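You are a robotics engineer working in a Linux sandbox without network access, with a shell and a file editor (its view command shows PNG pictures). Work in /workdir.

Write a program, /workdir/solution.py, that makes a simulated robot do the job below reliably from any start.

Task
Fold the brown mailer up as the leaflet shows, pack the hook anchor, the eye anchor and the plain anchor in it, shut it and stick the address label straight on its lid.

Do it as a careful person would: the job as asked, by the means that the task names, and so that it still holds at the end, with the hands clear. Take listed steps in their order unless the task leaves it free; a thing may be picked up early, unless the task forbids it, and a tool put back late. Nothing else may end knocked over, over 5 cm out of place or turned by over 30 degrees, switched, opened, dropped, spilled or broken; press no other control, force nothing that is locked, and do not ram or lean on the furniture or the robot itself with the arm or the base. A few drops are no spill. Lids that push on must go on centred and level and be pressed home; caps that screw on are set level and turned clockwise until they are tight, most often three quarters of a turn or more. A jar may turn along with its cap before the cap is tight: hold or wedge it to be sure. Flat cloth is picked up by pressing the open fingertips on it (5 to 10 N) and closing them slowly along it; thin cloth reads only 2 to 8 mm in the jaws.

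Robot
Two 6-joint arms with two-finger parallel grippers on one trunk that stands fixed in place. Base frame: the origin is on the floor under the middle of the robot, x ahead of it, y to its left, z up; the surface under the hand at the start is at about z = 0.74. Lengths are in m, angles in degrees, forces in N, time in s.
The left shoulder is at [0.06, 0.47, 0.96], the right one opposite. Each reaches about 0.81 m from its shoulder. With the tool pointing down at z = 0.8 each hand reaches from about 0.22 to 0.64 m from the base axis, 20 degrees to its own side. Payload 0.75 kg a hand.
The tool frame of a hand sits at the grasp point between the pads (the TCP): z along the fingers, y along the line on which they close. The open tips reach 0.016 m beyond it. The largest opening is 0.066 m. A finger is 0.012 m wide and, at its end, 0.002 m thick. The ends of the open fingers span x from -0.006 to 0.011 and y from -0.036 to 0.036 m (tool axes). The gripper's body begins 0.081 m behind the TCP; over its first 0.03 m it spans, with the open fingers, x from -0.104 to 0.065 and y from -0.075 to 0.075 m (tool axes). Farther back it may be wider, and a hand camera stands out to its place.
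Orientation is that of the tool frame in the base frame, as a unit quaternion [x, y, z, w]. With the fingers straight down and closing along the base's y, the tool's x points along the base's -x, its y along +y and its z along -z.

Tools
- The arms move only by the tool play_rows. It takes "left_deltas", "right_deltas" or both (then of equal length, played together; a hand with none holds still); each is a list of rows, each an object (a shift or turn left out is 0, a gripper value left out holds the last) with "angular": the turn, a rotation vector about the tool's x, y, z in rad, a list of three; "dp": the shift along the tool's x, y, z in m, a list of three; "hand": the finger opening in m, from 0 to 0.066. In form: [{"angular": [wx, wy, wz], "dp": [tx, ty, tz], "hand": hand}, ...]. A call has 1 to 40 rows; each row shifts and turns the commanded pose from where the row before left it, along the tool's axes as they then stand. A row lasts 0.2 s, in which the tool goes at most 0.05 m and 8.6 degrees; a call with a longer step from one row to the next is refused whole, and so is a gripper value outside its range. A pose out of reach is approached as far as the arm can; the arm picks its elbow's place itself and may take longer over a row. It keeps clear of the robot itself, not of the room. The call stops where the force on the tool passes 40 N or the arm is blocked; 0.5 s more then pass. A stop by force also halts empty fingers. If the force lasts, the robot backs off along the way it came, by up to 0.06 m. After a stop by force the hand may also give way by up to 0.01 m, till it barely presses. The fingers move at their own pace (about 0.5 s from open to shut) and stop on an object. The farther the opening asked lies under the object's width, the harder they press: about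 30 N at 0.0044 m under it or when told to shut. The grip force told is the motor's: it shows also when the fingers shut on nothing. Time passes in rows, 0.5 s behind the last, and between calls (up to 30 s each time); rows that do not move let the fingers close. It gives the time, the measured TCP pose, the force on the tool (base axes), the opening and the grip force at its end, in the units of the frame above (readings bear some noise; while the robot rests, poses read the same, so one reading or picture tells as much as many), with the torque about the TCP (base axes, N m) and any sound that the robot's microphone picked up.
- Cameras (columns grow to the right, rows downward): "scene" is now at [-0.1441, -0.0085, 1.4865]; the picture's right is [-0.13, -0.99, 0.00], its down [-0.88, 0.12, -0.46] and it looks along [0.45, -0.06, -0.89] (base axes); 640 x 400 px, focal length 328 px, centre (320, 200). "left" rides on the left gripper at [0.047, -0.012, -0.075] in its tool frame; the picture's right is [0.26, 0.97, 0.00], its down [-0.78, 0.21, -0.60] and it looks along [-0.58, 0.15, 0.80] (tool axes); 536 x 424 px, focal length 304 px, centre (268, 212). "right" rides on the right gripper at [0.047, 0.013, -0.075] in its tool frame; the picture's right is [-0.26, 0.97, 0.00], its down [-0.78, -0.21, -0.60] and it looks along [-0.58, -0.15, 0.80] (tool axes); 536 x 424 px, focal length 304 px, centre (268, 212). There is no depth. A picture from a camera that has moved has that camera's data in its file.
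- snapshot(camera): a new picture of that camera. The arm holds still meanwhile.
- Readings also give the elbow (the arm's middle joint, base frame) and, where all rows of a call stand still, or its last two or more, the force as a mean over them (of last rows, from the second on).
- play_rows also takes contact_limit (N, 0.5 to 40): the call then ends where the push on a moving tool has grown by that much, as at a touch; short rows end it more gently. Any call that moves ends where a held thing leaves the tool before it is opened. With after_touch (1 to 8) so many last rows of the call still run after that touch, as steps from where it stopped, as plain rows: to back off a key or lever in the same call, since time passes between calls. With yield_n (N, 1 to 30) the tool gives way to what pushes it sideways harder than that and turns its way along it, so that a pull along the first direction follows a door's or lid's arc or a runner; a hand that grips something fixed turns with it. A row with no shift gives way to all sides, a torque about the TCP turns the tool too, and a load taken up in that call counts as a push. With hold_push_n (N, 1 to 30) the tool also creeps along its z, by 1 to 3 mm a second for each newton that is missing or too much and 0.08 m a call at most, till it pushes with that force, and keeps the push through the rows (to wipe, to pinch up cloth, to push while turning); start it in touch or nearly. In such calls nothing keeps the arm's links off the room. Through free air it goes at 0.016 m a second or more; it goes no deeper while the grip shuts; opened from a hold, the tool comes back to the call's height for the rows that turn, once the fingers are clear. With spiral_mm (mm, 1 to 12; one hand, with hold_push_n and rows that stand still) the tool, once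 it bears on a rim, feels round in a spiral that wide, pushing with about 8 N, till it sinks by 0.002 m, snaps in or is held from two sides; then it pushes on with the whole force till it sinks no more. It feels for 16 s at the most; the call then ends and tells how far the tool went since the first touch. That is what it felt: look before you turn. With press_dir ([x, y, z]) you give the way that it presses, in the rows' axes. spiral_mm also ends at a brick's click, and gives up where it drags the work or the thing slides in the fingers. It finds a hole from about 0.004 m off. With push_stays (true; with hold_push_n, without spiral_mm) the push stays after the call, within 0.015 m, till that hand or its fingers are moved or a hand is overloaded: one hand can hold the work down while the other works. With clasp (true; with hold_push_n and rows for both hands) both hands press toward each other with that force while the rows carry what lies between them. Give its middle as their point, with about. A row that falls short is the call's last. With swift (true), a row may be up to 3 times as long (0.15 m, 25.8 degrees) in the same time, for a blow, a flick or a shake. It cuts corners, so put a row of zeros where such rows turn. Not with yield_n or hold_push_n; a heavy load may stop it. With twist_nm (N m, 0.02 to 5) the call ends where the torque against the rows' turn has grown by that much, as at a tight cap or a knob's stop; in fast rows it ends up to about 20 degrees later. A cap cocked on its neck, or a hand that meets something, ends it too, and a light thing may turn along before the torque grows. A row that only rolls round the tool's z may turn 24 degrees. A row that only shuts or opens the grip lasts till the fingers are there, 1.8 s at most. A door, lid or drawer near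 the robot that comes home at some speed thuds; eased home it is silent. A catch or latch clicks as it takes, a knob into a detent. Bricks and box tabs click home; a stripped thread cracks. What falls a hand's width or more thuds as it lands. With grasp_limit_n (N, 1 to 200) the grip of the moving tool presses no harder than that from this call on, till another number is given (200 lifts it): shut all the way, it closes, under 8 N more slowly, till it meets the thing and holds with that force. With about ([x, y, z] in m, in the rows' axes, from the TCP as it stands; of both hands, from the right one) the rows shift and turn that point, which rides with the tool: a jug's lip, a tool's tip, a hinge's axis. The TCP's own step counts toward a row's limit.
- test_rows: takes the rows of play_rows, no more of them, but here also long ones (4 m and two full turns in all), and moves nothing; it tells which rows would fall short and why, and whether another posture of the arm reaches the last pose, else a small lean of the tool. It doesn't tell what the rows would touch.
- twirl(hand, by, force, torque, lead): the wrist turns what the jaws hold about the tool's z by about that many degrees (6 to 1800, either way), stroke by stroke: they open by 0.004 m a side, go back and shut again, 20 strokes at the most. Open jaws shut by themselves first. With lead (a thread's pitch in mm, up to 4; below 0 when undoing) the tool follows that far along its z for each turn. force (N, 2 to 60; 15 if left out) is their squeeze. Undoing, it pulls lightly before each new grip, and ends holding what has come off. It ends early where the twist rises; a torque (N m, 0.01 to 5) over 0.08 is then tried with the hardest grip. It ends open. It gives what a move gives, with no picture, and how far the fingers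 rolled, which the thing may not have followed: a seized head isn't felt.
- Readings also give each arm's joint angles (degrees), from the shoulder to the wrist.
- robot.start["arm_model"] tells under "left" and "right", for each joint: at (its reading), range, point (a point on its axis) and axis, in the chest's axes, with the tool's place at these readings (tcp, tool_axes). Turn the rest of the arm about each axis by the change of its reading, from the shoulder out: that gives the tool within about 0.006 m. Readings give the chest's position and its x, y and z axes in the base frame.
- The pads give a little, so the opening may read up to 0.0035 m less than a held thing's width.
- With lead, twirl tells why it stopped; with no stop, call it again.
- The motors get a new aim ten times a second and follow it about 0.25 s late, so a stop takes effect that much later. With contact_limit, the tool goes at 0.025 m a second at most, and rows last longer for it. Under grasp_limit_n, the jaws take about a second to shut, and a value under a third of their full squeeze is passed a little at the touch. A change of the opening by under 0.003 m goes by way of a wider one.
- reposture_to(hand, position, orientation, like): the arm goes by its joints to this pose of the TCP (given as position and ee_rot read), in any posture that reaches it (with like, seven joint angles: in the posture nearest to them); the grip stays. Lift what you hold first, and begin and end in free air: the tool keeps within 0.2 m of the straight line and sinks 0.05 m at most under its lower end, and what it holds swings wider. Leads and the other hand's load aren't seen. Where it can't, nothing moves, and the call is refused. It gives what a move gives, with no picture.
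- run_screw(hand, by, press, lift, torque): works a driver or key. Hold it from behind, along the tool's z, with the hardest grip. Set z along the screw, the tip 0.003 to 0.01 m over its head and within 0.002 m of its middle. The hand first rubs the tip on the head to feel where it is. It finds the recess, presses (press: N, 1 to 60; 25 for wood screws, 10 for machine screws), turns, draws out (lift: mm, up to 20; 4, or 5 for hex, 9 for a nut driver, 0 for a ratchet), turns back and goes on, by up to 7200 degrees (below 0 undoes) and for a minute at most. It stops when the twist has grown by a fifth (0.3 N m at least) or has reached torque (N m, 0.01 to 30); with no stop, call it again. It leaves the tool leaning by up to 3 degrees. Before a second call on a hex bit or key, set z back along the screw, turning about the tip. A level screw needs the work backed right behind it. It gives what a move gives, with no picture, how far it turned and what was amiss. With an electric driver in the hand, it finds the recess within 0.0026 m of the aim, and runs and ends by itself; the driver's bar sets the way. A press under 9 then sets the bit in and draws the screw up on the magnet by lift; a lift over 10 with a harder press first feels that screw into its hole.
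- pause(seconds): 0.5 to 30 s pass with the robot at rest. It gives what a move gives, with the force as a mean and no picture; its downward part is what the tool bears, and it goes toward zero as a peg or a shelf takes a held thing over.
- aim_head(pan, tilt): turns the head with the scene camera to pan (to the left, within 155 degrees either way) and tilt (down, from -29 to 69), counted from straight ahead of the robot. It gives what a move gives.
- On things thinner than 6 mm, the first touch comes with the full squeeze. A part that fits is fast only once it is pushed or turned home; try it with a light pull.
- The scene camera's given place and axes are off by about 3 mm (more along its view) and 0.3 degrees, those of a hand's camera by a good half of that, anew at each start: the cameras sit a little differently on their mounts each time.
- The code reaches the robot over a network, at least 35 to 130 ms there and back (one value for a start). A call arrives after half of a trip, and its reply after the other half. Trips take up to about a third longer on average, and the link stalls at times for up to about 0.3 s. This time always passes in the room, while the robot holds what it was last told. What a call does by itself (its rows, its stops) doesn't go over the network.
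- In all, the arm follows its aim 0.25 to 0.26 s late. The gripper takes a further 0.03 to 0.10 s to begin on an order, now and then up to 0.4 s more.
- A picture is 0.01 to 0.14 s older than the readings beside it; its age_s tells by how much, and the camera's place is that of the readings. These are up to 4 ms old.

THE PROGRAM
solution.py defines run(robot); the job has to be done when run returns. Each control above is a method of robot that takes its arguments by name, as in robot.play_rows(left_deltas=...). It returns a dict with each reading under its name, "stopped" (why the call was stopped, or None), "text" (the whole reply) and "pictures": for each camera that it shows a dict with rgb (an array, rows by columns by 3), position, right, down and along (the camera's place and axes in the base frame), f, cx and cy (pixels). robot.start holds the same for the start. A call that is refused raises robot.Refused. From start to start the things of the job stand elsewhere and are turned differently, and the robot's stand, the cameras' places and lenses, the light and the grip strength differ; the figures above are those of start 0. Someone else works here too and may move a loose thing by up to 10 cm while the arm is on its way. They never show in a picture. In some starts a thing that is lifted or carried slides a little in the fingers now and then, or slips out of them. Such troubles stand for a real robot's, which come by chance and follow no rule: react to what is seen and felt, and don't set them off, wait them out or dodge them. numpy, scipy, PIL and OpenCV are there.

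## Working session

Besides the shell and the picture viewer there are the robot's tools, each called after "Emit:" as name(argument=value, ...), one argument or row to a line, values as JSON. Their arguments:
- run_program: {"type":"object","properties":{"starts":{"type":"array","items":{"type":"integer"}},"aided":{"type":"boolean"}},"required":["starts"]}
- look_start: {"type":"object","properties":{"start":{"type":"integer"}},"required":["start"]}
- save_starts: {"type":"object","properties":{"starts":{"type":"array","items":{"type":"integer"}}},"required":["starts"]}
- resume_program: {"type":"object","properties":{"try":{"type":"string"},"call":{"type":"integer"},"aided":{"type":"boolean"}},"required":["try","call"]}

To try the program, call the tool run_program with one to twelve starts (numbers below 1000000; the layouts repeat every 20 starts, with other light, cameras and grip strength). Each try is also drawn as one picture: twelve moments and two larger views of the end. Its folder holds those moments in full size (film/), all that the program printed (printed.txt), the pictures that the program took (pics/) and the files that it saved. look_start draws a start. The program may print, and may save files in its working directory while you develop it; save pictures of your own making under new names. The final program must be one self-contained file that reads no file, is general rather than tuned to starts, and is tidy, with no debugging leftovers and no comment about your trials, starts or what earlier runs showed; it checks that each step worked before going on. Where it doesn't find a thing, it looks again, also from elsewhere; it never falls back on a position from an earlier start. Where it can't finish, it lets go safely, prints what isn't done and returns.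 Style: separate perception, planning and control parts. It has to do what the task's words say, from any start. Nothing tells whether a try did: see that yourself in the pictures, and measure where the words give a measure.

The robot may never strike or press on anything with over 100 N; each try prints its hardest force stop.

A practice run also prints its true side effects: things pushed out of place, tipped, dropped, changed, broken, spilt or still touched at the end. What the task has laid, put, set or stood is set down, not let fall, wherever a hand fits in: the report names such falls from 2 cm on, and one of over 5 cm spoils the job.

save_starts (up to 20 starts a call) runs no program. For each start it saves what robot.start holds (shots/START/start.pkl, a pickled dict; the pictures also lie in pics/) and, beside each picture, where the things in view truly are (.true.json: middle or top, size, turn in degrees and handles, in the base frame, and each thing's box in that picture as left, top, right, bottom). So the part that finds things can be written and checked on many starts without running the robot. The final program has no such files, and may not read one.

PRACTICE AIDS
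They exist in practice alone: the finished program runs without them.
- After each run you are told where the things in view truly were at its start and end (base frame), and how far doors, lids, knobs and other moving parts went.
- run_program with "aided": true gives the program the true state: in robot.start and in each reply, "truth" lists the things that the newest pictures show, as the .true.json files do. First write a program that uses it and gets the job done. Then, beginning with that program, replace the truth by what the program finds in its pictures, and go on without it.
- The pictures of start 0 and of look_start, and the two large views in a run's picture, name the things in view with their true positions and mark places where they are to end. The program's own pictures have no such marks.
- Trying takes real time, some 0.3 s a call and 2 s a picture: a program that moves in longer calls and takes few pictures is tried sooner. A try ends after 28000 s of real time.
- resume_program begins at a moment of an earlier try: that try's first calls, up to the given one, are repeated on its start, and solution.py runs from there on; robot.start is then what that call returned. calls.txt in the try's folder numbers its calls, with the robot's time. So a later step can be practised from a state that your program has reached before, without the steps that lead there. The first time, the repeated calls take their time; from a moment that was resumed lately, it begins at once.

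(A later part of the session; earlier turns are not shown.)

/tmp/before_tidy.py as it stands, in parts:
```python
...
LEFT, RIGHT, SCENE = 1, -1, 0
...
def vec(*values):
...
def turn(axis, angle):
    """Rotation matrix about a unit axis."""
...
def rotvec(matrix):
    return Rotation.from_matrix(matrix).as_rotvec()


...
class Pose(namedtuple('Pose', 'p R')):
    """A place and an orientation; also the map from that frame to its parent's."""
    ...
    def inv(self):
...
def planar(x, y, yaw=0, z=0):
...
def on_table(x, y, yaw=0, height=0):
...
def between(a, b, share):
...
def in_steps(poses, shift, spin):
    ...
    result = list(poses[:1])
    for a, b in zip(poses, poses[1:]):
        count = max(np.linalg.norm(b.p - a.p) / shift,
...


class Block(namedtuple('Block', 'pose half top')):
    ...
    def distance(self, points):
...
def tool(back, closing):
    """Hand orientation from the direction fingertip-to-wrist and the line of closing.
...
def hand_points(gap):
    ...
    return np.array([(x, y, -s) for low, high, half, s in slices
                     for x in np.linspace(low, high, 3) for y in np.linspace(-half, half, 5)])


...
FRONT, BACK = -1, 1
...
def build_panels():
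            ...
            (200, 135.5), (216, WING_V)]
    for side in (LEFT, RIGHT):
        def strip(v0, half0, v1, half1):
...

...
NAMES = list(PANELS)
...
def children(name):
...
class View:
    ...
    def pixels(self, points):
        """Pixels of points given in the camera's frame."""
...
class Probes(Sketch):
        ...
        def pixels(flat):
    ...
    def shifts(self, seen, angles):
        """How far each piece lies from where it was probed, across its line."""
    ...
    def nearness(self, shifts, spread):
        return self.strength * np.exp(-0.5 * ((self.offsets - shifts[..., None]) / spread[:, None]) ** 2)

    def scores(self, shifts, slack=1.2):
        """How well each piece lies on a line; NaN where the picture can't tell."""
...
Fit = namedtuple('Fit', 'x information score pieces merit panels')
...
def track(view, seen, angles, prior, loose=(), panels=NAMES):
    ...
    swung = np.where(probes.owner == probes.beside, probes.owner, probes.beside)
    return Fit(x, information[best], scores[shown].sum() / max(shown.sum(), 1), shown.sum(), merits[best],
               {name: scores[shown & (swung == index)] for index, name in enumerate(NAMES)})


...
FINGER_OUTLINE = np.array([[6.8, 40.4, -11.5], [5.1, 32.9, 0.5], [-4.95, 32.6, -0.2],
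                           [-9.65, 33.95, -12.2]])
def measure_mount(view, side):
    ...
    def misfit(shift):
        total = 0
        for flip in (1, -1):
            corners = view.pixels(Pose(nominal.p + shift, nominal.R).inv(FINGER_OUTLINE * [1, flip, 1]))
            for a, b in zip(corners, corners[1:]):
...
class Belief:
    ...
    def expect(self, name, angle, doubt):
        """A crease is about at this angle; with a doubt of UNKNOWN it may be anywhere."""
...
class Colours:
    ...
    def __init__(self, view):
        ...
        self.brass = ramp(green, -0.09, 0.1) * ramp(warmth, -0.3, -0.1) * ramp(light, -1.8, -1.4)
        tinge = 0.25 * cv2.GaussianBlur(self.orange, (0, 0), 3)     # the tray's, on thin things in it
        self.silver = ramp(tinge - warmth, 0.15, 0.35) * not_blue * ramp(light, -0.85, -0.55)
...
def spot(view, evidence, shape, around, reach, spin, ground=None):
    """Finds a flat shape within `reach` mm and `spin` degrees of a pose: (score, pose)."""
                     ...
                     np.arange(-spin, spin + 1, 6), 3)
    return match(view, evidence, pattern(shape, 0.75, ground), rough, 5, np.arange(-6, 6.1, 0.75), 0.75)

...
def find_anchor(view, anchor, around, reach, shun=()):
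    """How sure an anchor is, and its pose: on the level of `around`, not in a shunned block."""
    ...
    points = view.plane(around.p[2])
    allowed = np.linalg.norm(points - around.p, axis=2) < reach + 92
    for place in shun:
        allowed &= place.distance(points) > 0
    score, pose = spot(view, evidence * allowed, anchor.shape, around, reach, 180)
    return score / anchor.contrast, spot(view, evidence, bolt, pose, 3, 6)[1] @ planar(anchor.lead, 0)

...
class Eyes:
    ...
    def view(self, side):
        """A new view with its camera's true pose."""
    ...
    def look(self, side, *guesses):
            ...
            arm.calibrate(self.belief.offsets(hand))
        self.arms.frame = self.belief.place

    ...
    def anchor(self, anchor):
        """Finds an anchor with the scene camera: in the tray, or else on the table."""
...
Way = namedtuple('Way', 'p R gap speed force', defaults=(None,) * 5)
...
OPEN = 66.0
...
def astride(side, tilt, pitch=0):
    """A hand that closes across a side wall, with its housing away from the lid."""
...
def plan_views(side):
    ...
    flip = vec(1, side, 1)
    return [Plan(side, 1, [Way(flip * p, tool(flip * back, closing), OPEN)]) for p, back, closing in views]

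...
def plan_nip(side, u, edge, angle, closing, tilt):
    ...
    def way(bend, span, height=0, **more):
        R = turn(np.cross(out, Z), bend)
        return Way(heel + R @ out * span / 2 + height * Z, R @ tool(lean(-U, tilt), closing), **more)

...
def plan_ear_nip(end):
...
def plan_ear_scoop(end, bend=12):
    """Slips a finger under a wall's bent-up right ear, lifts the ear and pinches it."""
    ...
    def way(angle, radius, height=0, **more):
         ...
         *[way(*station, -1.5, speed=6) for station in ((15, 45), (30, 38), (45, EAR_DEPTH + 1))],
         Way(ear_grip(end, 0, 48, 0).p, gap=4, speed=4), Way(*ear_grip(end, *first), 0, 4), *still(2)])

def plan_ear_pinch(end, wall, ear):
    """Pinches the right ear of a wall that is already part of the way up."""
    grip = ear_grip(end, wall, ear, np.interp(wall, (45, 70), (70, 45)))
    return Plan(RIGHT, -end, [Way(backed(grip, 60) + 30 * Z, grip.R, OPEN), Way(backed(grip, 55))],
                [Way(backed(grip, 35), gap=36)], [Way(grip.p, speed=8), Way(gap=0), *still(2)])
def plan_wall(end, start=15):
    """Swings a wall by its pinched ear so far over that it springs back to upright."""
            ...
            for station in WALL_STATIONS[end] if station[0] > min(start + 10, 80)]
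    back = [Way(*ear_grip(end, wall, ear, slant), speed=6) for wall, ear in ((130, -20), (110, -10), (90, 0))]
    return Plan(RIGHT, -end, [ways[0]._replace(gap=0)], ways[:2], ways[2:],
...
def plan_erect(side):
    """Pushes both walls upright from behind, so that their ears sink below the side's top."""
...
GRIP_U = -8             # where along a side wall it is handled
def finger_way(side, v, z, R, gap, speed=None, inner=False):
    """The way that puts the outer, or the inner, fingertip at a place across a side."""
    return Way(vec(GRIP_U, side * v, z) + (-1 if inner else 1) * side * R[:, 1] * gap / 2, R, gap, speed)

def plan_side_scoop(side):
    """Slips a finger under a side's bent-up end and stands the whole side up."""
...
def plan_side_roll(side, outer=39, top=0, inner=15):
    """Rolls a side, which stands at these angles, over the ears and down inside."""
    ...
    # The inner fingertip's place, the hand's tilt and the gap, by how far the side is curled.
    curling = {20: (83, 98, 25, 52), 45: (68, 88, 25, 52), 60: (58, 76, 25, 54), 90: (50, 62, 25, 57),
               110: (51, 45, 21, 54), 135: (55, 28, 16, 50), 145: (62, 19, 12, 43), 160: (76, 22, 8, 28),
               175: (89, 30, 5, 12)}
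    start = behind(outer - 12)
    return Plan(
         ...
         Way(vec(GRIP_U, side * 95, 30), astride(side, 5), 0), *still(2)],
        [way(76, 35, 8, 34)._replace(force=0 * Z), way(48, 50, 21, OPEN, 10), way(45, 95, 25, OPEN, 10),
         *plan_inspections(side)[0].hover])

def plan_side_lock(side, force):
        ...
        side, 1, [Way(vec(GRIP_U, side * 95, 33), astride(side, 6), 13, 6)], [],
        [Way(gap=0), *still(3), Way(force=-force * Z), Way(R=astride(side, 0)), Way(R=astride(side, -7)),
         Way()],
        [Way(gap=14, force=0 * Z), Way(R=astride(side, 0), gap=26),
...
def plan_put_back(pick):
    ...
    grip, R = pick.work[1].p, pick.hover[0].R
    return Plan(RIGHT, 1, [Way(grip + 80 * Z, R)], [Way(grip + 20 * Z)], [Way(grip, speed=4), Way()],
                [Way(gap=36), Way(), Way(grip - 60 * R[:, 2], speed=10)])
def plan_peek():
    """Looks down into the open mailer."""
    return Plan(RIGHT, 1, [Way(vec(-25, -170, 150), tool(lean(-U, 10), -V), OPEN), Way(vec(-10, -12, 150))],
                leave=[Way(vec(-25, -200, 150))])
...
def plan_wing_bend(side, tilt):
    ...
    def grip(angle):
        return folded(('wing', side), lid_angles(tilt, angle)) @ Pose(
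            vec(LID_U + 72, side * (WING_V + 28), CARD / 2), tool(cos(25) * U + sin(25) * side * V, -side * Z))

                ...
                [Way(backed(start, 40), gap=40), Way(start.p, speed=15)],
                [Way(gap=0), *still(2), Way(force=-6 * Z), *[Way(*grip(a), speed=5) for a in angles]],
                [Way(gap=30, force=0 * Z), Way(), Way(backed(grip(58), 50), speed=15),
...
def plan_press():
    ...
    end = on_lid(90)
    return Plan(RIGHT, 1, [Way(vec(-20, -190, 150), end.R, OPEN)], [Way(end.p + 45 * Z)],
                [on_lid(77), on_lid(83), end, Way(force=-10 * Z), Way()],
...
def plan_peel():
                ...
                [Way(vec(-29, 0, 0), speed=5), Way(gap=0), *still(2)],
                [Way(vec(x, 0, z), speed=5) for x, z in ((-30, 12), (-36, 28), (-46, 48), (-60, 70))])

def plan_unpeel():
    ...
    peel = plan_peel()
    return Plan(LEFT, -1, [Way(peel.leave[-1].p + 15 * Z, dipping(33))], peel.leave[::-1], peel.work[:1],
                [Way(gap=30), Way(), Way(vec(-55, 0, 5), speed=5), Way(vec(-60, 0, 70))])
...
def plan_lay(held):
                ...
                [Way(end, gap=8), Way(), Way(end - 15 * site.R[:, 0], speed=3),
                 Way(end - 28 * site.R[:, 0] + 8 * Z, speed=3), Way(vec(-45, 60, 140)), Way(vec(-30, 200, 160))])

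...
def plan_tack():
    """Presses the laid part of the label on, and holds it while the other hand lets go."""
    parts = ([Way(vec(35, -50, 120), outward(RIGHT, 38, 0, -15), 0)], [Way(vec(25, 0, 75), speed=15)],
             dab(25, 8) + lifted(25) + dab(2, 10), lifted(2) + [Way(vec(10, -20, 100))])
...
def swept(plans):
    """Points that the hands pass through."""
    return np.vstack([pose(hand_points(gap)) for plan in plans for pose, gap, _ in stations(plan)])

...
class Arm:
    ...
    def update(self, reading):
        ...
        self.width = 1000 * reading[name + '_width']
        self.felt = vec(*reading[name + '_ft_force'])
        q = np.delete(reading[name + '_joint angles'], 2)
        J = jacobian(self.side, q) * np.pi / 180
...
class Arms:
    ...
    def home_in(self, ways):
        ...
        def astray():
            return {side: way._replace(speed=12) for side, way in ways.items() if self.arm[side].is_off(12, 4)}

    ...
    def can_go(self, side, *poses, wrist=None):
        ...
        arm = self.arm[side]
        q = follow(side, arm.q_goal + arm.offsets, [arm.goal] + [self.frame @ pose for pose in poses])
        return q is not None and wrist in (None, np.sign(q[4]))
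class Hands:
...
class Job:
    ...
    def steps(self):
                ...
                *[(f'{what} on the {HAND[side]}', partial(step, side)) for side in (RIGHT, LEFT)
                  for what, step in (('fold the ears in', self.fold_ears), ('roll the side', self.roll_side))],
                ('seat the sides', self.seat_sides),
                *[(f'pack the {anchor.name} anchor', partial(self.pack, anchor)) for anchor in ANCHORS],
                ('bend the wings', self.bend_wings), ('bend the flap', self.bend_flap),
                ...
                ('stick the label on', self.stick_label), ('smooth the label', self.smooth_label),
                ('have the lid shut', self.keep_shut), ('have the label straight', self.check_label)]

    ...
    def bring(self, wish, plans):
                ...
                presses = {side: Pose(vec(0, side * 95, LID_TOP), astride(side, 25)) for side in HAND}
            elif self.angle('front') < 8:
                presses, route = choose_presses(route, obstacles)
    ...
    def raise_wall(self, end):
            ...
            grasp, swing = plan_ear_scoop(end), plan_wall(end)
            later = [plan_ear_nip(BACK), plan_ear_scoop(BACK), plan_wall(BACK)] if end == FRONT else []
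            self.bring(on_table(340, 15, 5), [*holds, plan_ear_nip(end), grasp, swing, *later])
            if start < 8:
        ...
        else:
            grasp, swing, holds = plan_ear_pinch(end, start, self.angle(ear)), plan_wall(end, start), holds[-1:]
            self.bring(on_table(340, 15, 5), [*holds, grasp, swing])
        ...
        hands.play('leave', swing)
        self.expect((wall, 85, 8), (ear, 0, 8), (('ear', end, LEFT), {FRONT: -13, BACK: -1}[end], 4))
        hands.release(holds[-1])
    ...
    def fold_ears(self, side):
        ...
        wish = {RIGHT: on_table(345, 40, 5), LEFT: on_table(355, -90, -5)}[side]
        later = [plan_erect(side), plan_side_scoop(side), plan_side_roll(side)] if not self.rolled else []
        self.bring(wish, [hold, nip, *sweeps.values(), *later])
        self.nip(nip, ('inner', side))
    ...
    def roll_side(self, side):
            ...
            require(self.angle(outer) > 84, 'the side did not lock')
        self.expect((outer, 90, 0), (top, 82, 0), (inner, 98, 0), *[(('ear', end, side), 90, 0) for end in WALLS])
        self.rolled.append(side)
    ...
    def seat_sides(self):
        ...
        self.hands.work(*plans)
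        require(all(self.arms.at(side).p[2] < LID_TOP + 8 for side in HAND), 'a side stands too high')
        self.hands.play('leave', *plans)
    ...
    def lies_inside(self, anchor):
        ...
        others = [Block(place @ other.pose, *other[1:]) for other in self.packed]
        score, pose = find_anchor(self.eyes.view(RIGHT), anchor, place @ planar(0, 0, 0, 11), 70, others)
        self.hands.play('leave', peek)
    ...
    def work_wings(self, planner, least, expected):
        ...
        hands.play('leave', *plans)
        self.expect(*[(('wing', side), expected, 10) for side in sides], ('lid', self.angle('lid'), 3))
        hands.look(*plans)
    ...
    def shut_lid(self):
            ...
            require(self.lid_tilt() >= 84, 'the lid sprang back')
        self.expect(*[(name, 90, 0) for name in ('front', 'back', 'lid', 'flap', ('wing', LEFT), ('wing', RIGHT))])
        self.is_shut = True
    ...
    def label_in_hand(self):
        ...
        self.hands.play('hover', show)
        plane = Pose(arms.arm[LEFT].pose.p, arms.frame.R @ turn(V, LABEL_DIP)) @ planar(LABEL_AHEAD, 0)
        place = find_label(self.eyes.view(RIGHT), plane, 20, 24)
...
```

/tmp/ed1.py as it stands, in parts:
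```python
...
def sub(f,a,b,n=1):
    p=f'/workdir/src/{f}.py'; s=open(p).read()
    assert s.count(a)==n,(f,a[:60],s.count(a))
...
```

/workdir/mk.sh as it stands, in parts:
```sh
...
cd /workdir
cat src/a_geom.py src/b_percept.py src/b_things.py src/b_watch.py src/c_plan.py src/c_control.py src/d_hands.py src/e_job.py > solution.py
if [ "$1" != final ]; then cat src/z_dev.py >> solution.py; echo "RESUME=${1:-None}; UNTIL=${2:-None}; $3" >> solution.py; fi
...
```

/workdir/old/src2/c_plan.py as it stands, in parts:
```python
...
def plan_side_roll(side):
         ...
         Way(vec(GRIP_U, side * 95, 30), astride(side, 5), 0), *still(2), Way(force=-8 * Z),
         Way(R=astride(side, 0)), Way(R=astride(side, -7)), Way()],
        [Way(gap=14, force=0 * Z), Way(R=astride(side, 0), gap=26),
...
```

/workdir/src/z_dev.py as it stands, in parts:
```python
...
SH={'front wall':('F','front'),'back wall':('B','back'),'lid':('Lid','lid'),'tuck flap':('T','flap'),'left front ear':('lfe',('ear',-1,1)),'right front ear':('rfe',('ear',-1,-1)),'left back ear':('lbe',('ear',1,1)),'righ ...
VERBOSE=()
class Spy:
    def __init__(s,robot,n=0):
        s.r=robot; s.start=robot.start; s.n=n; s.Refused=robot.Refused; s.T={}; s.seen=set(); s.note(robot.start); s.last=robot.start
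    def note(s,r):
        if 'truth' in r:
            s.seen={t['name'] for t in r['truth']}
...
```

```bash
cd /workdir; cat > /tmp/wrap.py <<'E'
import ast
def brk(f,n,*marks):
    EDITS.setdefault(f,{})[n]=marks
EDITS={}
brk('b_percept',220,'for x in')
brk('b_percept',289,'merits[best],')
brk('b_percept',363,'Rotation.from')
brk('b_things',90,'np.arange(-6')
brk('c_plan',49,'for p, back')
brk('c_plan',79,'R @ tool(')
brk('c_plan',126,'Way(*ear_grip')
brk('c_plan',142,'for wall, ear')
brk('c_plan',144,'Way(backed')
brk('c_plan',234,'way(45, 95')
brk('c_plan',242,'Way(R=astride(side, 0))')
brk('c_plan',268,'for a, b')
brk('c_plan',304,'[Way(grip, speed')
brk('c_plan',310,'Way(vec(-10')
brk('c_plan',325,'tool(cos')
brk('c_plan',332,'*[Way(*grip')
brk('c_plan',420,'Way(vec(-20')
brk('c_plan',438,'for x, z')
brk('c_plan',444,'peel.leave[::-1]')
brk('c_plan',463,'Way(vec(-45')
brk('c_plan',481,'[Way(vec(25')
brk('c_control',69,"'hand'")
brk('c_control',173,'if self.arm')
brk('c_control',239,'[arm.goal]')
brk('e_job',28,"('roll the")
brk('e_job',30,'for anchor in')
brk('e_job',34,"('have the label")
brk('e_job',77,'for side in')
brk('e_job',81,'for side in')
brk('e_job',149,"(('ear', end, LEFT)")
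brk('e_job',156,'if self.angle')
brk('e_job',216,"*[(('ear'")
brk('e_job',240,'for plan in')
brk('e_job',249,"'a side stands")
brk('e_job',281,'self.belief.place')
brk('e_job',349,"('lid', self")
for f,ed in EDITS.items():
    p=f'/workdir/src/{f}.py'; L=open(p).read().split('\n')
    for n,marks in ed.items():
        line=L[n-1]; assert len(line)>100,(f,n)
        i=line.index(marks[0]); head=line[:i].rstrip(); st=[]
        for k,c in enumerate(head):
            if c in '([{': st.append(k)
            elif c in ')]}' and st: st.pop()
        ind=st[-1]+1 if st else len(line)-len(line.lstrip())
        L[n-1]=head+'\n'+' '*ind+line[i:]
    open(p,'w').write('\n'.join(L))
E
python3 /tmp/wrap.py; ./mk.sh final; python3 -c "
import ast
print(ast.dump(ast.parse(open('/tmp/before_tidy.py').read()))==ast.dump(ast.parse(open('/workdir/solution.py').read())))"
cat > /tmp/e73.py <<'E'
exec(open('/tmp/ed1.py').read())
sub('b_percept','''        return self.strength * np.exp(-0.5 * ((self.offsets - shifts[..., None]) / spread[:, None]) ** 2)''',
'''        misses = (self.offsets - shifts[..., None]) / spread[:, None]
        return self.strength * np.exp(-0.5 * misses ** 2)''')
sub('b_percept','''shown.sum(),
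               merits[best],
               {name: scores[shown & (swung == index)] for index, name in enumerate(NAMES)})''','''shown.sum(),
               merits[best], by_panel)''')
sub('b_percept','''    return Fit(x, information[best]''','''    by_panel = {name: scores[shown & (swung == index)] for index, name in enumerate(NAMES)}
    return Fit(x, information[best]''')
sub('b_percept','''        total = 0
        for flip in (1, -1):
            corners = view.pixels(Pose(nominal.p + shift, nominal.R).inv(FINGER_OUTLINE * [1, flip, 1]))''',
'''        mount, total = Pose(nominal.p + shift, nominal.R), 0
        for flip in (1, -1):
            corners = view.pixels(mount.inv(FINGER_OUTLINE * [1, flip, 1]))''')
sub('b_things','''        tinge = 0.25 * cv2.GaussianBlur(self.orange, (0, 0), 3)     # the tray's, on thin things in it''',
'''        tinge = 0.25 * cv2.GaussianBlur(self.orange, (0, 0), 3)     # on thin things in the tray''')
sub('b_things','''    allowed = np.linalg.norm(points - around.p, axis=2) < reach + 92
    for place in shun:
        allowed &= place.distance(points) > 0
    score, pose = spot(view, evidence * allowed, anchor.shape, around, reach, 180)
    return score / anchor.contrast, spot(view, evidence, bolt, pose, 3, 6)[1] @ planar(anchor.lead, 0)''',
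'''    searched = np.linalg.norm(points - around.p, axis=2) < reach + 92
    for place in shun:
        searched &= place.distance(points) > 0
    score, pose = spot(view, evidence * searched, anchor.shape, around, reach, 180)
    _, pose = spot(view, evidence, bolt, pose, 3, 6)
    return score / anchor.contrast, pose @ planar(anchor.lead, 0)''')
sub('c_plan','''    return Way(vec(GRIP_U, side * v, z) + (-1 if inner else 1) * side * R[:, 1] * gap / 2, R, gap, speed)''',
'''    to_middle = (-1 if inner else 1) * side * R[:, 1] * gap / 2
    return Way(vec(GRIP_U, side * v, z) + to_middle, R, gap, speed)''')
between('c_plan','    curling = {','    start = behind','''    curling = {20: (83, 98, 25, 52), 45: (68, 88, 25, 52), 60: (58, 76, 25, 54),
               90: (50, 62, 25, 57), 110: (51, 45, 21, 54), 135: (55, 28, 16, 50),
               145: (62, 19, 12, 43), 160: (76, 22, 8, 28), 175: (89, 30, 5, 12)}
''')
sub('c_plan','''Way(R=astride(side, -7)),
         Way()],''','''Way(R=astride(side, -7)), Way()],''')
sub('c_plan','''way(45, 95, 25, OPEN, 10),
         *plan''','''way(45, 95, 25, OPEN, 10), *plan''')
sub('e_job','''            later = [plan_ear_nip(BACK), plan_ear_scoop(BACK), plan_wall(BACK)] if end == FRONT else []
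            self.bring(on_table(340, 15, 5), [*holds, plan_ear_nip(end), grasp, swing, *later])''',
'''            plans = [*holds, plan_ear_nip(end), grasp, swing]
            if end == FRONT:
                plans += [plan_ear_nip(BACK), plan_ear_scoop(BACK), plan_wall(BACK)]
            self.bring(on_table(340, 15, 5), plans)''')
sub('e_job','''            grasp, swing, holds = plan_ear_pinch(end, start, self.angle(ear)), plan_wall(end, start), holds[-1:]''',
'''            grasp, swing = plan_ear_pinch(end, start, self.angle(ear)), plan_wall(end, start)
            holds = holds[-1:]''')
sub('e_job','''        later = [plan_erect(side), plan_side_scoop(side), plan_side_roll(side)] if not self.rolled else []
        self.bring(wish, [hold, nip, *sweeps.values(), *later])''',
'''        plans = [hold, nip, *sweeps.values()]
        if not self.rolled:
            plans += [plan_erect(side), plan_side_scoop(side), plan_side_roll(side)]
        self.bring(wish, plans)''')
sub('e_job','''        score, pose = find_anchor(self.eyes.view(RIGHT), anchor, place @ planar(0, 0, 0, 11), 70, others)''',
'''        floor = place @ planar(0, 0, 0, 11)
        score, pose = find_anchor(self.eyes.view(RIGHT), anchor, floor, 70, others)''')
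sub('e_job','''        self.expect(*[(name, 90, 0) for name in ('front', 'back', 'lid', 'flap', ('wing', LEFT), ('wing', RIGHT))])''',
'''        for name in ('front', 'back', 'lid', *children('lid')):
            self.expect((name, 90, 0))''')
sub('e_job','''        plane = Pose(arms.arm[LEFT].pose.p, arms.frame.R @ turn(V, LABEL_DIP)) @ planar(LABEL_AHEAD, 0)''',
'''        pinch = Pose(arms.arm[LEFT].pose.p, arms.frame.R @ turn(V, LABEL_DIP))
        plane = pinch @ planar(LABEL_AHEAD, 0)''')
sub('c_control','''        self.felt = vec(*reading[name + '_ft_force'])
''','')
sub('z_dev','''VERBOSE=()
''','''VERBOSE=()
_update=Arm.update
def update(self,reading):
    _update(self,reading); self.felt=vec(*reading[self.name+'_ft_force'])
Arm.update=update
''')
E
python3 /tmp/e73.py; ./mk.sh final; awk 'length>100{print NR": "$0}' solution.py; diff /tmp/before_tidy.py solution.py | grep '^>' | cut -c3-
```

```text
2598 solution.py
True
2606 solution.py
        step, tint = (ndimage.gaussian_filter1d(x, 2.2 * scale, 1, order=1)
                      for x in (light, warmth))
        misses = (self.offsets - shifts[..., None]) / spread[:, None]
        return self.strength * np.exp(-0.5 * misses ** 2)
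    by_panel = {name: scores[shown & (swung == index)] for index, name in enumerate(NAMES)}
    return Fit(x, information[best], scores[shown].sum() / max(shown.sum(), 1), shown.sum(),
               merits[best], by_panel)
    return Pose(vec(43.6, -12.45 * side, -91.5),
                Rotation.from_matrix(np.transpose(axes)).as_matrix())
        mount, total = Pose(nominal.p + shift, nominal.R), 0
            corners = view.pixels(mount.inv(FINGER_OUTLINE * [1, flip, 1]))
        tinge = 0.25 * cv2.GaussianBlur(self.orange, (0, 0), 3)     # on thin things in the tray
    return match(view, evidence, pattern(shape, 0.75, ground), rough, 5,
                 np.arange(-6, 6.1, 0.75), 0.75)
    searched = np.linalg.norm(points - around.p, axis=2) < reach + 92
        searched &= place.distance(points) > 0
    score, pose = spot(view, evidence * searched, anchor.shape, around, reach, 180)
    _, pose = spot(view, evidence, bolt, pose, 3, 6)
    return score / anchor.contrast, pose @ planar(anchor.lead, 0)
    return [Plan(side, 1, [Way(flip * p, tool(flip * back, closing), OPEN)])
            for p, back, closing in views]
        return Way(heel + R @ out * span / 2 + height * Z,
                   R @ tool(lean(-U, tilt), closing), **more)
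         Way(ear_grip(end, 0, 48, 0).p, gap=4, speed=4),
         Way(*ear_grip(end, *first), 0, 4), *still(2)])
    back = [Way(*ear_grip(end, wall, ear, slant), speed=6)
            for wall, ear in ((130, -20), (110, -10), (90, 0))]
                [LET_UP, Way(gap=14), Way(), *back, Way(gap=30), Way(),
                 Way(backed(back[-1], 50), speed=10)])
    to_middle = (-1 if inner else 1) * side * R[:, 1] * gap / 2
    return Way(vec(GRIP_U, side * v, z) + to_middle, R, gap, speed)
    curling = {20: (83, 98, 25, 52), 45: (68, 88, 25, 52), 60: (58, 76, 25, 54),
               90: (50, 62, 25, 57), 110: (51, 45, 21, 54), 135: (55, 28, 16, 50),
               145: (62, 19, 12, 43), 160: (76, 22, 8, 28), 175: (89, 30, 5, 12)}
        [way(76, 35, 8, 34)._replace(force=0 * Z), way(48, 50, 21, OPEN, 10),
         way(45, 95, 25, OPEN, 10), *plan_inspections(side)[0].hover])
        [Way(gap=0), *still(3), Way(force=-force * Z),
         Way(R=astride(side, 0)), Way(R=astride(side, -7)), Way()],
    ways = [Way(b, speed=8, force=-7 * Z + 3.5 * at_most(b - a, 1))
            for a, b in zip(points, points[1:])]
    return Plan(RIGHT, 1, [Way(grip + 80 * Z, R)], [Way(grip + 20 * Z)],
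                [Way(grip, speed=4), Way()],
    return Plan(RIGHT, 1, [Way(vec(-25, -170, 150), tool(lean(-U, 10), -V), OPEN),
                           Way(vec(-10, -12, 150))],
            vec(LID_U + 72, side * (WING_V + 28), CARD / 2),
            tool(cos(25) * U + sin(25) * side * V, -side * Z))
                [Way(gap=0), *still(2), Way(force=-6 * Z),
                 *[Way(*grip(a), speed=5) for a in angles]],
                [LET_UP, Way(end.p + 15 * Z, speed=4), Way(end.p + 50 * Z),
                 Way(vec(-20, -190, 150))])
                [Way(vec(x, 0, z), speed=5)
                 for x, z in ((-30, 12), (-36, 28), (-46, 48), (-60, 70))])
    return Plan(LEFT, -1, [Way(peel.leave[-1].p + 15 * Z, dipping(33))],
                peel.leave[::-1], peel.work[:1],
                 Way(end - 28 * site.R[:, 0] + 8 * Z, speed=3),
                 Way(vec(-45, 60, 140)), Way(vec(-30, 200, 160))])
    parts = ([Way(vec(35, -50, 120), outward(RIGHT, 38, 0, -15), 0)],
             [Way(vec(25, 0, 75), speed=15)],
        return {'dp': (shift / 1000).tolist(), 'angular': spin.tolist(),
                'hand': float(np.clip(gap / 1000, 0, 0.066))}
            return {side: way._replace(speed=12) for side, way in ways.items()
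                    if self.arm[side].is_off(12, 4)}
        q = follow(side, arm.q_goal + arm.offsets,
                   [arm.goal] + [self.frame @ pose for pose in poses])
                  for what, step in (('fold the ears in', self.fold_ears),
                                     ('roll the side', self.roll_side))],
                *[(f'pack the {anchor.name} anchor', partial(self.pack, anchor))
                  for anchor in ANCHORS],
                ('have the lid shut', self.keep_shut),
                ('have the label straight', self.check_label)]
                presses = {side: Pose(vec(0, side * 95, LID_TOP), astride(side, 25))
                           for side in HAND}
                presses = {side: Pose(vec(-12, side * 135, CARD), astride(side, 0))
                           for side in HAND}
            plans = [*holds, plan_ear_nip(end), grasp, swing]
            if end == FRONT:
                plans += [plan_ear_nip(BACK), plan_ear_scoop(BACK), plan_wall(BACK)]
            self.bring(on_table(340, 15, 5), plans)
            grasp, swing = plan_ear_pinch(end, start, self.angle(ear)), plan_wall(end, start)
            holds = holds[-1:]
        self.expect((wall, 85, 8), (ear, 0, 8),
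                    (('ear', end, LEFT), {FRONT: -13, BACK: -1}[end], 4))
        sweeps = {end: plan_ear(end, side) for end in (BACK, FRONT)
                  if self.angle(('ear', end, side)) < 72}
        plans = [hold, nip, *sweeps.values()]
        if not self.rolled:
            plans += [plan_erect(side), plan_side_scoop(side), plan_side_roll(side)]
        self.bring(wish, plans)
        self.expect((outer, 90, 0), (top, 82, 0), (inner, 98, 0),
                    *[(('ear', end, side), 90, 0) for end in WALLS])
            plans += [*[plan(side, -6) for side in HAND
                        for plan in (plan_wing_bend, plan_wing_squeeze)],
        require(all(self.arms.at(side).p[2] < LID_TOP + 8 for side in HAND),
                'a side stands too high')
            plans = choose_packing(anchor, arms.frame, pose.p[2] - TABLE,
                                   self.belief.place, self.belief.angles)
        floor = place @ planar(0, 0, 0, 11)
        score, pose = find_anchor(self.eyes.view(RIGHT), anchor, floor, 70, others)
        self.expect(*[(('wing', side), expected, 10) for side in sides],
                    ('lid', self.angle('lid'), 3))
        for name in ('front', 'back', 'lid', *children('lid')):
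            self.expect((name, 90, 0))
        pinch = Pose(arms.arm[LEFT].pose.p, arms.frame.R @ turn(V, LABEL_DIP))
        plane = pinch @ planar(LABEL_AHEAD, 0)
```

```bash
cd /workdir; cp -r src old/src_073; cp solution.py old/final_073.py; grep -n -i "truth\|debug\|pickle\|open(" solution.py; grep -n "#" solution.py | grep -v "# ====" | cut -c1-140 | head -60
```

```text
30:# Geometry
158:# The arms' kinematics
161:TIP = vec(3.6, 0, 16)                   # the shut fingertips, from the TCP in tool axes
164:JOINT_STIFFNESS = vec(48, 265, 240, 10.4, 37, 10.4)     # N m per radian
244:# The mailer
248:WALL_U, EAR_V, SIDE_V, WING_V = 56.5, 95.0, 98.3, 87.0     # creases of the flat blank
323:# Perception: pictures, and the mailer in them
571:CHANCE = 0.3        # the score of a piece that lies anywhere
715:SURE, UNKNOWN = 5, 90       # doubts about a crease's angle
716:TOPS = [('top', side) for side in HAND]     # too narrow to be looked for by themselves
717:CREEP = 2                   # how far a bent crease may move between two looks
851:# Perception: the tray, the anchors and the label
863:        tinge = 0.25 * cv2.GaussianBlur(self.orange, (0, 0), 3)     # on thin things in the tray
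892:# `contrast` is how clearly an anchor's metal shows, `lead` how far its grip lies ahead of
893:# where its shape seems to be, and `cradled` how it lies in the tray, from the rim's level.
899:GRIP = 26.0                 # from an anchor's tip to its grip, between the cradle's posts
900:ANCHOR_WIDTH = 11, 14.3     # what the jaws read on an anchor; with a post they read more
901:ANCHOR_THINNEST = 6         # what they read at least while they still hold any part of it
984:# Perception: taking the pictures
988:GAZES = ((0, 58), (20, 52), (-20, 52), (0, 45))     # the head's pan and tilt
998:        self.wood = {}      # the table's hue in each camera that has been used
1088:# Planning: the hands' manoeuvres
1091:# A way point of the fingertips' midpoint; what is left out stays as it was. Speed is in
1092:# mm a row, and force is what the tips are to exert there.
1095:# A manoeuvre of one hand, with the sign of its wrist's bend: the ways to where it looks,
1096:# from there close to the work, of the work itself and away from it.
1182:# A wall's angle, its ear's, and the slant of the hand on the ear, while the wall is raised.
1188:WALL_PUSH = {FRONT: 0, BACK: 5}     # what it takes to swing a wall all the way over
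1189:WALL_WAIT = {FRONT: 6, BACK: 20}    # seconds for which it is held there
1190:EAR_U, EAR_DEPTH = 80, 23           # where an ear is pinched: along it, and from its crease
1273:GRIP_U = -8             # where along a side wall it is handled
1313:    # The inner fingertip's place, the hand's tilt and the gap, by how far the side is curled.
1375:# Where each anchor's middle is laid (toward the lid, and toward its head), and how far the
1376:# hand leans from the lid for it.
1467:TUCK = 117          # how far the flap is bent in to pass inside the front wall
1468:CAGE_RADIUS = 36    # how far from its crease a finger leads it
1520:LABEL_DIP, LABEL_AHEAD = 37, 27     # how a peeled label hangs, and its middle from the fingertips
1521:SHOWN = vec(-14, -20, 125)          # where the fingertips hold it to be looked at
1597:# Planning: where on the table the mailer is worked on
1742:# Control
1745:JOINT_LAG = vec(0.40, 0.60, 0.58, 0.25, 0.2, 0.4)       # degrees lost to friction
1746:JOINT_LEAD = vec(0, -0.8, -0.45, 0, 0, 0)               # degrees that make up for the usual sag
1754:        self.offsets = np.zeros(6)      # true joint angles less the read ones
1755:        self.bias = JOINT_LEAD          # commanded joint angles less the read ones, at rest
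1759:        self.unsure = False             # whether its command is only guessed
1988:        self.keeping = set()        # hands that grip something which they must not drop
1989:        self.holding = set()        # hands that hold the card down
2091:# The job
2104:        self.nipped = set()         # the creases at which the fingers have bent an edge up
2105:        self.rolled = []            # the sides that are locked
2106:        self.picked = set()         # the anchors that have been lifted
2107:        self.packed = []            # where anchors lie in the mailer, in its frame
2109:        self.is_laid = False        # whether the label has touched the lid
```

Emit:
run_program(
  starts=[500,501,502,503,504,505,506,507,508,509,510,511],
  aided=false,
)

```text
start 500: the program ran to its end; ended at 1011 s after 405 calls; force stops 0; side effects: none; picture: runs/073_start500/film.png
truly, at the start (base frame, m): brown mailer middle [0.329, 0.023, 0.741], turned -116.0 degrees; hook anchor middle [0.398, -0.319, 0.755], turned -89.0 degrees; brown mailer inside top [0.332, 0.021, 0.743], turned -116.0 degrees; eye anchor middle [0.463, -0.319, 0.755], turned -90.0 degrees; plain anchor middle [0.529, -0.3, 0.756], turned -90.0 degrees; address label middle [0.513, 0.257, 0.815], turned -82.0 degrees; orange sample tray middle [0.462, -0.315, 0.748], turned -90.0 degrees; brown mailer right lid wing middle [0.434, -0.149, 0.741], turned to 0.0 degrees (shut 90.0, open 0.0); brown mailer front wall middle [0.252, 0.06, 0.741], turned to 0.0 degrees (shut 90.0, open 0.0); brown mailer right back ear middle [0.352, -0.122, 0.741], turned to 0.0 degrees (shut 90.0, open 0.0); blue shorts middle [0.582, -0.509, 0.772]; brown mailer left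 front ear middle [0.306, 0.167, 0.741], turned to -0.0 degrees (shut 90.0, open 0.0); brown mailer right outer wall middle [0.273, -0.092, 0.741], turned to -0.0 degrees (shut 90.0, open 0.0); brown mailer back wall middle [0.406, -0.015, 0.741], turned to -0.0 degrees (shut 90.0, open 0.0); brown mailer left outer wall middle [0.385, 0.137, 0.741], turned to -0.0 degrees (shut 90.0, open 0.0); brown mailer tuck flap middle [0.553, -0.087, 0.741], turned to -0.0 degrees (shut 90.0, open 0.0)
truly, at the end (base frame, m): address label middle [0.389, -0.046, 0.799], turned -91.0 degrees; orange sample tray middle [0.46, -0.316, 0.748], turned -89.0 degrees; teal t-shirt middle [0.577, 0.519, 0.777]; blue shorts middle [0.582, -0.509, 0.772]; label feeder middle [0.556, 0.263, 0.777], turned -82.0 degrees; brown mailer right wall top middle [0.394, -0.121, 0.8], turned to 87.0 degrees (shut 90.0, open 0.0); brown mailer right outer wall middle [0.394, -0.125, 0.771], turned to 89.5 degrees (shut 90.0, open 0.0); brown mailer right inner wall middle [0.394, -0.118, 0.771], turned to 92.2 degrees (shut 90.0, open 0.0); brown mailer left wall top middle [0.393, 0.069, 0.8], turned to 88.5 degrees (shut 90.0, open 0.0); brown mailer left outer wall middle [0.393, 0.072, 0.771], turned to 89.5 degrees (shut 90.0, open 0.0); brown mailer left inner wall middle [0.393, 0.065, 0.771], turned to 90.8 degrees (shut 90.0, open 0.0)
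truly, parts that move: brown mailer right lid wing turns from 90 (shut) to 0 (open) degrees: 0 at the start, 0 to 172 on the way, 97.9 at the end; brown mailer front wall turns from 90 (shut) to 0 (open) degrees: 0 at the start, 0 to 147.6 on the way, 86.4 at the end; brown mailer right back ear turns from 90 (shut) to 0 (open) degrees: 0 at the start, -26 to 149.4 on the way, 89.5 at the end; brown mailer left front ear turns from 90 (shut) to 0 (open) degrees: -0 at the start, -30.8 to 141.5 on the way, 89.5 at the end; brown mailer right outer wall turns from 90 (shut) to 0 (open) degrees: -0 at the start, -0.2 to 90.4 on the way, 89.5 at the end; brown mailer back wall turns from 90 (shut) to 0 (open) degrees: -0 at the start, -0.1 to 91.3 on the way, 91.3 at the end; brown mailer left outer wall turns from 90 (shut) to 0 (open) degrees: -0 at the start, -3.3 to 90.4 on the way, 89.5 at the end; brown mailer tuck flap turns from 90 (shut) to 0 (open) degrees: -0 at the start, -0 to 113.7 on the way, 88.4 at the end
Trying to raise the back wall: the mailer does not look as expected.

start 501: the program ran to its end; ended at 1064 s after 441 calls; force stops 0; side effects: none; picture: runs/073_start501/film.png
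truly, at the start (base frame, m): brown mailer middle [0.25, -0.057, 0.741], turned -83.0 degrees; hook anchor middle [0.346, -0.369, 0.755], turned -90.0 degrees; brown mailer inside top [0.254, -0.057, 0.743], turned -83.0 degrees; eye anchor middle [0.411, -0.369, 0.755], turned -90.0 degrees; plain anchor middle [0.477, -0.35, 0.756], turned -90.0 degrees; address label middle [0.419, 0.263, 0.815], turned -95.0 degrees; brown mailer left back ear middle [0.319, 0.072, 0.741], turned to 0.0 degrees (shut 90.0, open 0.0); brown mailer left lid wing middle [0.406, 0.07, 0.741], turned to 0.0 degrees (shut 90.0, open 0.0); brown mailer back wall middle [0.335, -0.047, 0.741], turned to -0.0 degrees (shut 90.0, open 0.0); brown mailer lid middle [0.418, -0.037, 0.741], turned to -0.0 degrees (shut 90.0, open 0.0); brown mailer left outer wall middle [0.235, 0.069, 0.741], turned to -0.0 degrees (shut 90.0, open 0.0); brown mailer left wall top middle [0.231, 0.101, 0.741], turned to 0.0 degrees (shut 90.0, open 0.0); brown mailer tuck flap middle [0.498, -0.028, 0.741], turned to -0.0 degrees (shut 90.0, open 0.0); brown mailer left inner wall middle [0.227, 0.133, 0.741], turned to 0.0 degrees (shut 90.0, open 0.0); orange sample tray middle [0.41, -0.365, 0.748], turned -90.0 degrees; brown mailer right inner wall middle [0.273, -0.248, 0.741], turned to 0.0 degrees (shut 90.0, open 0.0)
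truly, at the end (base frame, m): address label middle [0.393, -0.041, 0.799], turned -92.0 degrees; orange sample tray middle [0.412, -0.365, 0.748], turned -90.0 degrees; teal t-shirt middle [0.527, 0.469, 0.777]; label feeder middle [0.462, 0.259, 0.777], turned -95.0 degrees; blue shorts middle [0.532, -0.559, 0.772]; brown mailer right wall top middle [0.397, -0.114, 0.8], turned to 80.9 degrees (shut 90.0, open 0.0); brown mailer right inner wall middle [0.397, -0.11, 0.772], turned to 98.3 degrees (shut 90.0, open 0.0); brown mailer left wall top middle [0.402, 0.076, 0.8], turned to 84.6 degrees (shut 90.0, open 0.0); brown mailer left inner wall middle [0.402, 0.072, 0.772], turned to 94.6 degrees (shut 90.0, open 0.0)
truly, parts that move: brown mailer left back ear turns from 90 (shut) to 0 (open) degrees: 0 at the start, -12.6 to 152.9 on the way, 89.5 at the end; brown mailer left lid wing turns from 90 (shut) to 0 (open) degrees: 0 at the start, -0.1 to 172 on the way, 98.2 at the end; brown mailer back wall turns from 90 (shut) to 0 (open) degrees: -0 at the start, -0 to 91.3 on the way, 91.3 at the end; brown mailer lid turns from 90 (shut) to 0 (open) degrees: -0 at the start, -1.2 to 91.1 on the way, 91.1 at the end; brown mailer left outer wall turns from 90 (shut) to 0 (open) degrees: -0 at the start, -4.1 to 90.4 on the way, 89.5 at the end; brown mailer left wall top turns from 90 (shut) to 0 (open) degrees: 0 at the start, -0.2 to 84.6 on the way, 84.6 at the end; brown mailer tuck flap turns from 90 (shut) to 0 (open) degrees: -0 at the start, -0.9 to 114.9 on the way, 88.4 at the end; brown mailer left inner wall turns from 90 (shut) to 0 (open) degrees: 0 at the start, 0 to 109.5 on the way, 94.6 at the end
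Trying to raise the back wall: the mailer does not look as expected.

start 502: the program ran to its end; ended at 1139 s after 457 calls; force stops 0; side effects: none; picture: runs/073_start502/film.png
truly, at the start (base frame, m): brown mailer middle [0.304, -0.033, 0.741], turned -114.0 degrees; hook anchor middle [0.342, -0.365, 0.755], turned -84.0 degrees; brown mailer inside top [0.308, -0.035, 0.743], turned -114.0 degrees; eye anchor middle [0.407, -0.358, 0.755], turned -84.0 degrees; plain anchor middle [0.47, -0.332, 0.756], turned -84.0 degrees; address label middle [0.463, 0.268, 0.815], turned -92.0 degrees; orange sample tray middle [0.406, -0.355, 0.748], turned -84.0 degrees; brown mailer front wall middle [0.226, 0.001, 0.741], turned to 0.0 degrees (shut 90.0, open 0.0); blue shorts middle [0.532, -0.559, 0.772]; brown mailer left outer wall middle [0.355, 0.084, 0.741], turned to -0.0 degrees (shut 90.0, open 0.0); brown mailer right lid wing middle [0.417, -0.201, 0.741], turned to 0.0 degrees (shut 90.0, open 0.0); brown mailer left front ear middle [0.275, 0.11, 0.741], turned to -0.0 degrees (shut 90.0, open 0.0); brown mailer back wall middle [0.383, -0.068, 0.741], turned to -0.0 degrees (shut 90.0, open 0.0); brown mailer left wall top middle [0.368, 0.113, 0.741], turned to 0.0 degrees (shut 90.0, open 0.0); brown mailer right back ear middle [0.333, -0.177, 0.741], turned to 0.0 degrees (shut 90.0, open 0.0); brown mailer left back ear middle [0.429, 0.043, 0.741], turned to 0.0 degrees (shut 90.0, open 0.0)
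truly, at the end (base frame, m): address label middle [0.383, -0.048, 0.799], turned -93.0 degrees; orange sample tray middle [0.407, -0.355, 0.748], turned -84.0 degrees; teal t-shirt middle [0.527, 0.469, 0.777]; label feeder middle [0.506, 0.267, 0.777], turned -92.0 degrees; blue shorts middle [0.532, -0.559, 0.772]; brown mailer right wall top middle [0.385, -0.121, 0.8], turned to 87.8 degrees (shut 90.0, open 0.0); brown mailer right outer wall middle [0.385, -0.125, 0.771], turned to 89.5 degrees (shut 90.0, open 0.0); brown mailer right inner wall middle [0.385, -0.118, 0.771], turned to 91.5 degrees (shut 90.0, open 0.0); brown mailer left wall top middle [0.39, 0.069, 0.799], turned to 91.2 degrees (shut 90.0, open 0.0); brown mailer left outer wall middle [0.39, 0.072, 0.771], turned to 89.5 degrees (shut 90.0, open 0.0); brown mailer left inner wall middle [0.39, 0.065, 0.771], turned to 88.1 degrees (shut 90.0, open 0.0)
truly, parts that move: brown mailer front wall turns from 90 (shut) to 0 (open) degrees: 0 at the start, 0 to 144.8 on the way, 85 at the end; brown mailer left outer wall turns from 90 (shut) to 0 (open) degrees: -0 at the start, -0.3 to 90.4 on the way, 89.5 at the end; brown mailer right lid wing turns from 90 (shut) to 0 (open) degrees: 0 at the start, 0 to 172 on the way, 98.4 at the end; brown mailer left front ear turns from 90 (shut) to 0 (open) degrees: -0 at the start, -23.7 to 148.9 on the way, 89.5 at the end; brown mailer back wall turns from 90 (shut) to 0 (open) degrees: -0 at the start, -0.1 to 91.3 on the way, 91.3 at the end; brown mailer left wall top turns from 90 (shut) to 0 (open) degrees: 0 at the start, -0.2 to 91.4 on the way, 91.2 at the end; brown mailer right back ear turns from 90 (shut) to 0 (open) degrees: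 0 at the start, -21.5 to 151.6 on the way, 89.5 at the end; brown mailer left back ear turns from 90 (shut) to 0 (open) degrees: 0 at the start, -9.6 to 153.3 on the way, 89.5 at the end
Trying to raise the back wall: the edge does not come up.

start 503: the program ran to its end; ended at 1061 s after 427 calls; force stops 0; side effects: none; picture: runs/073_start503/film.png
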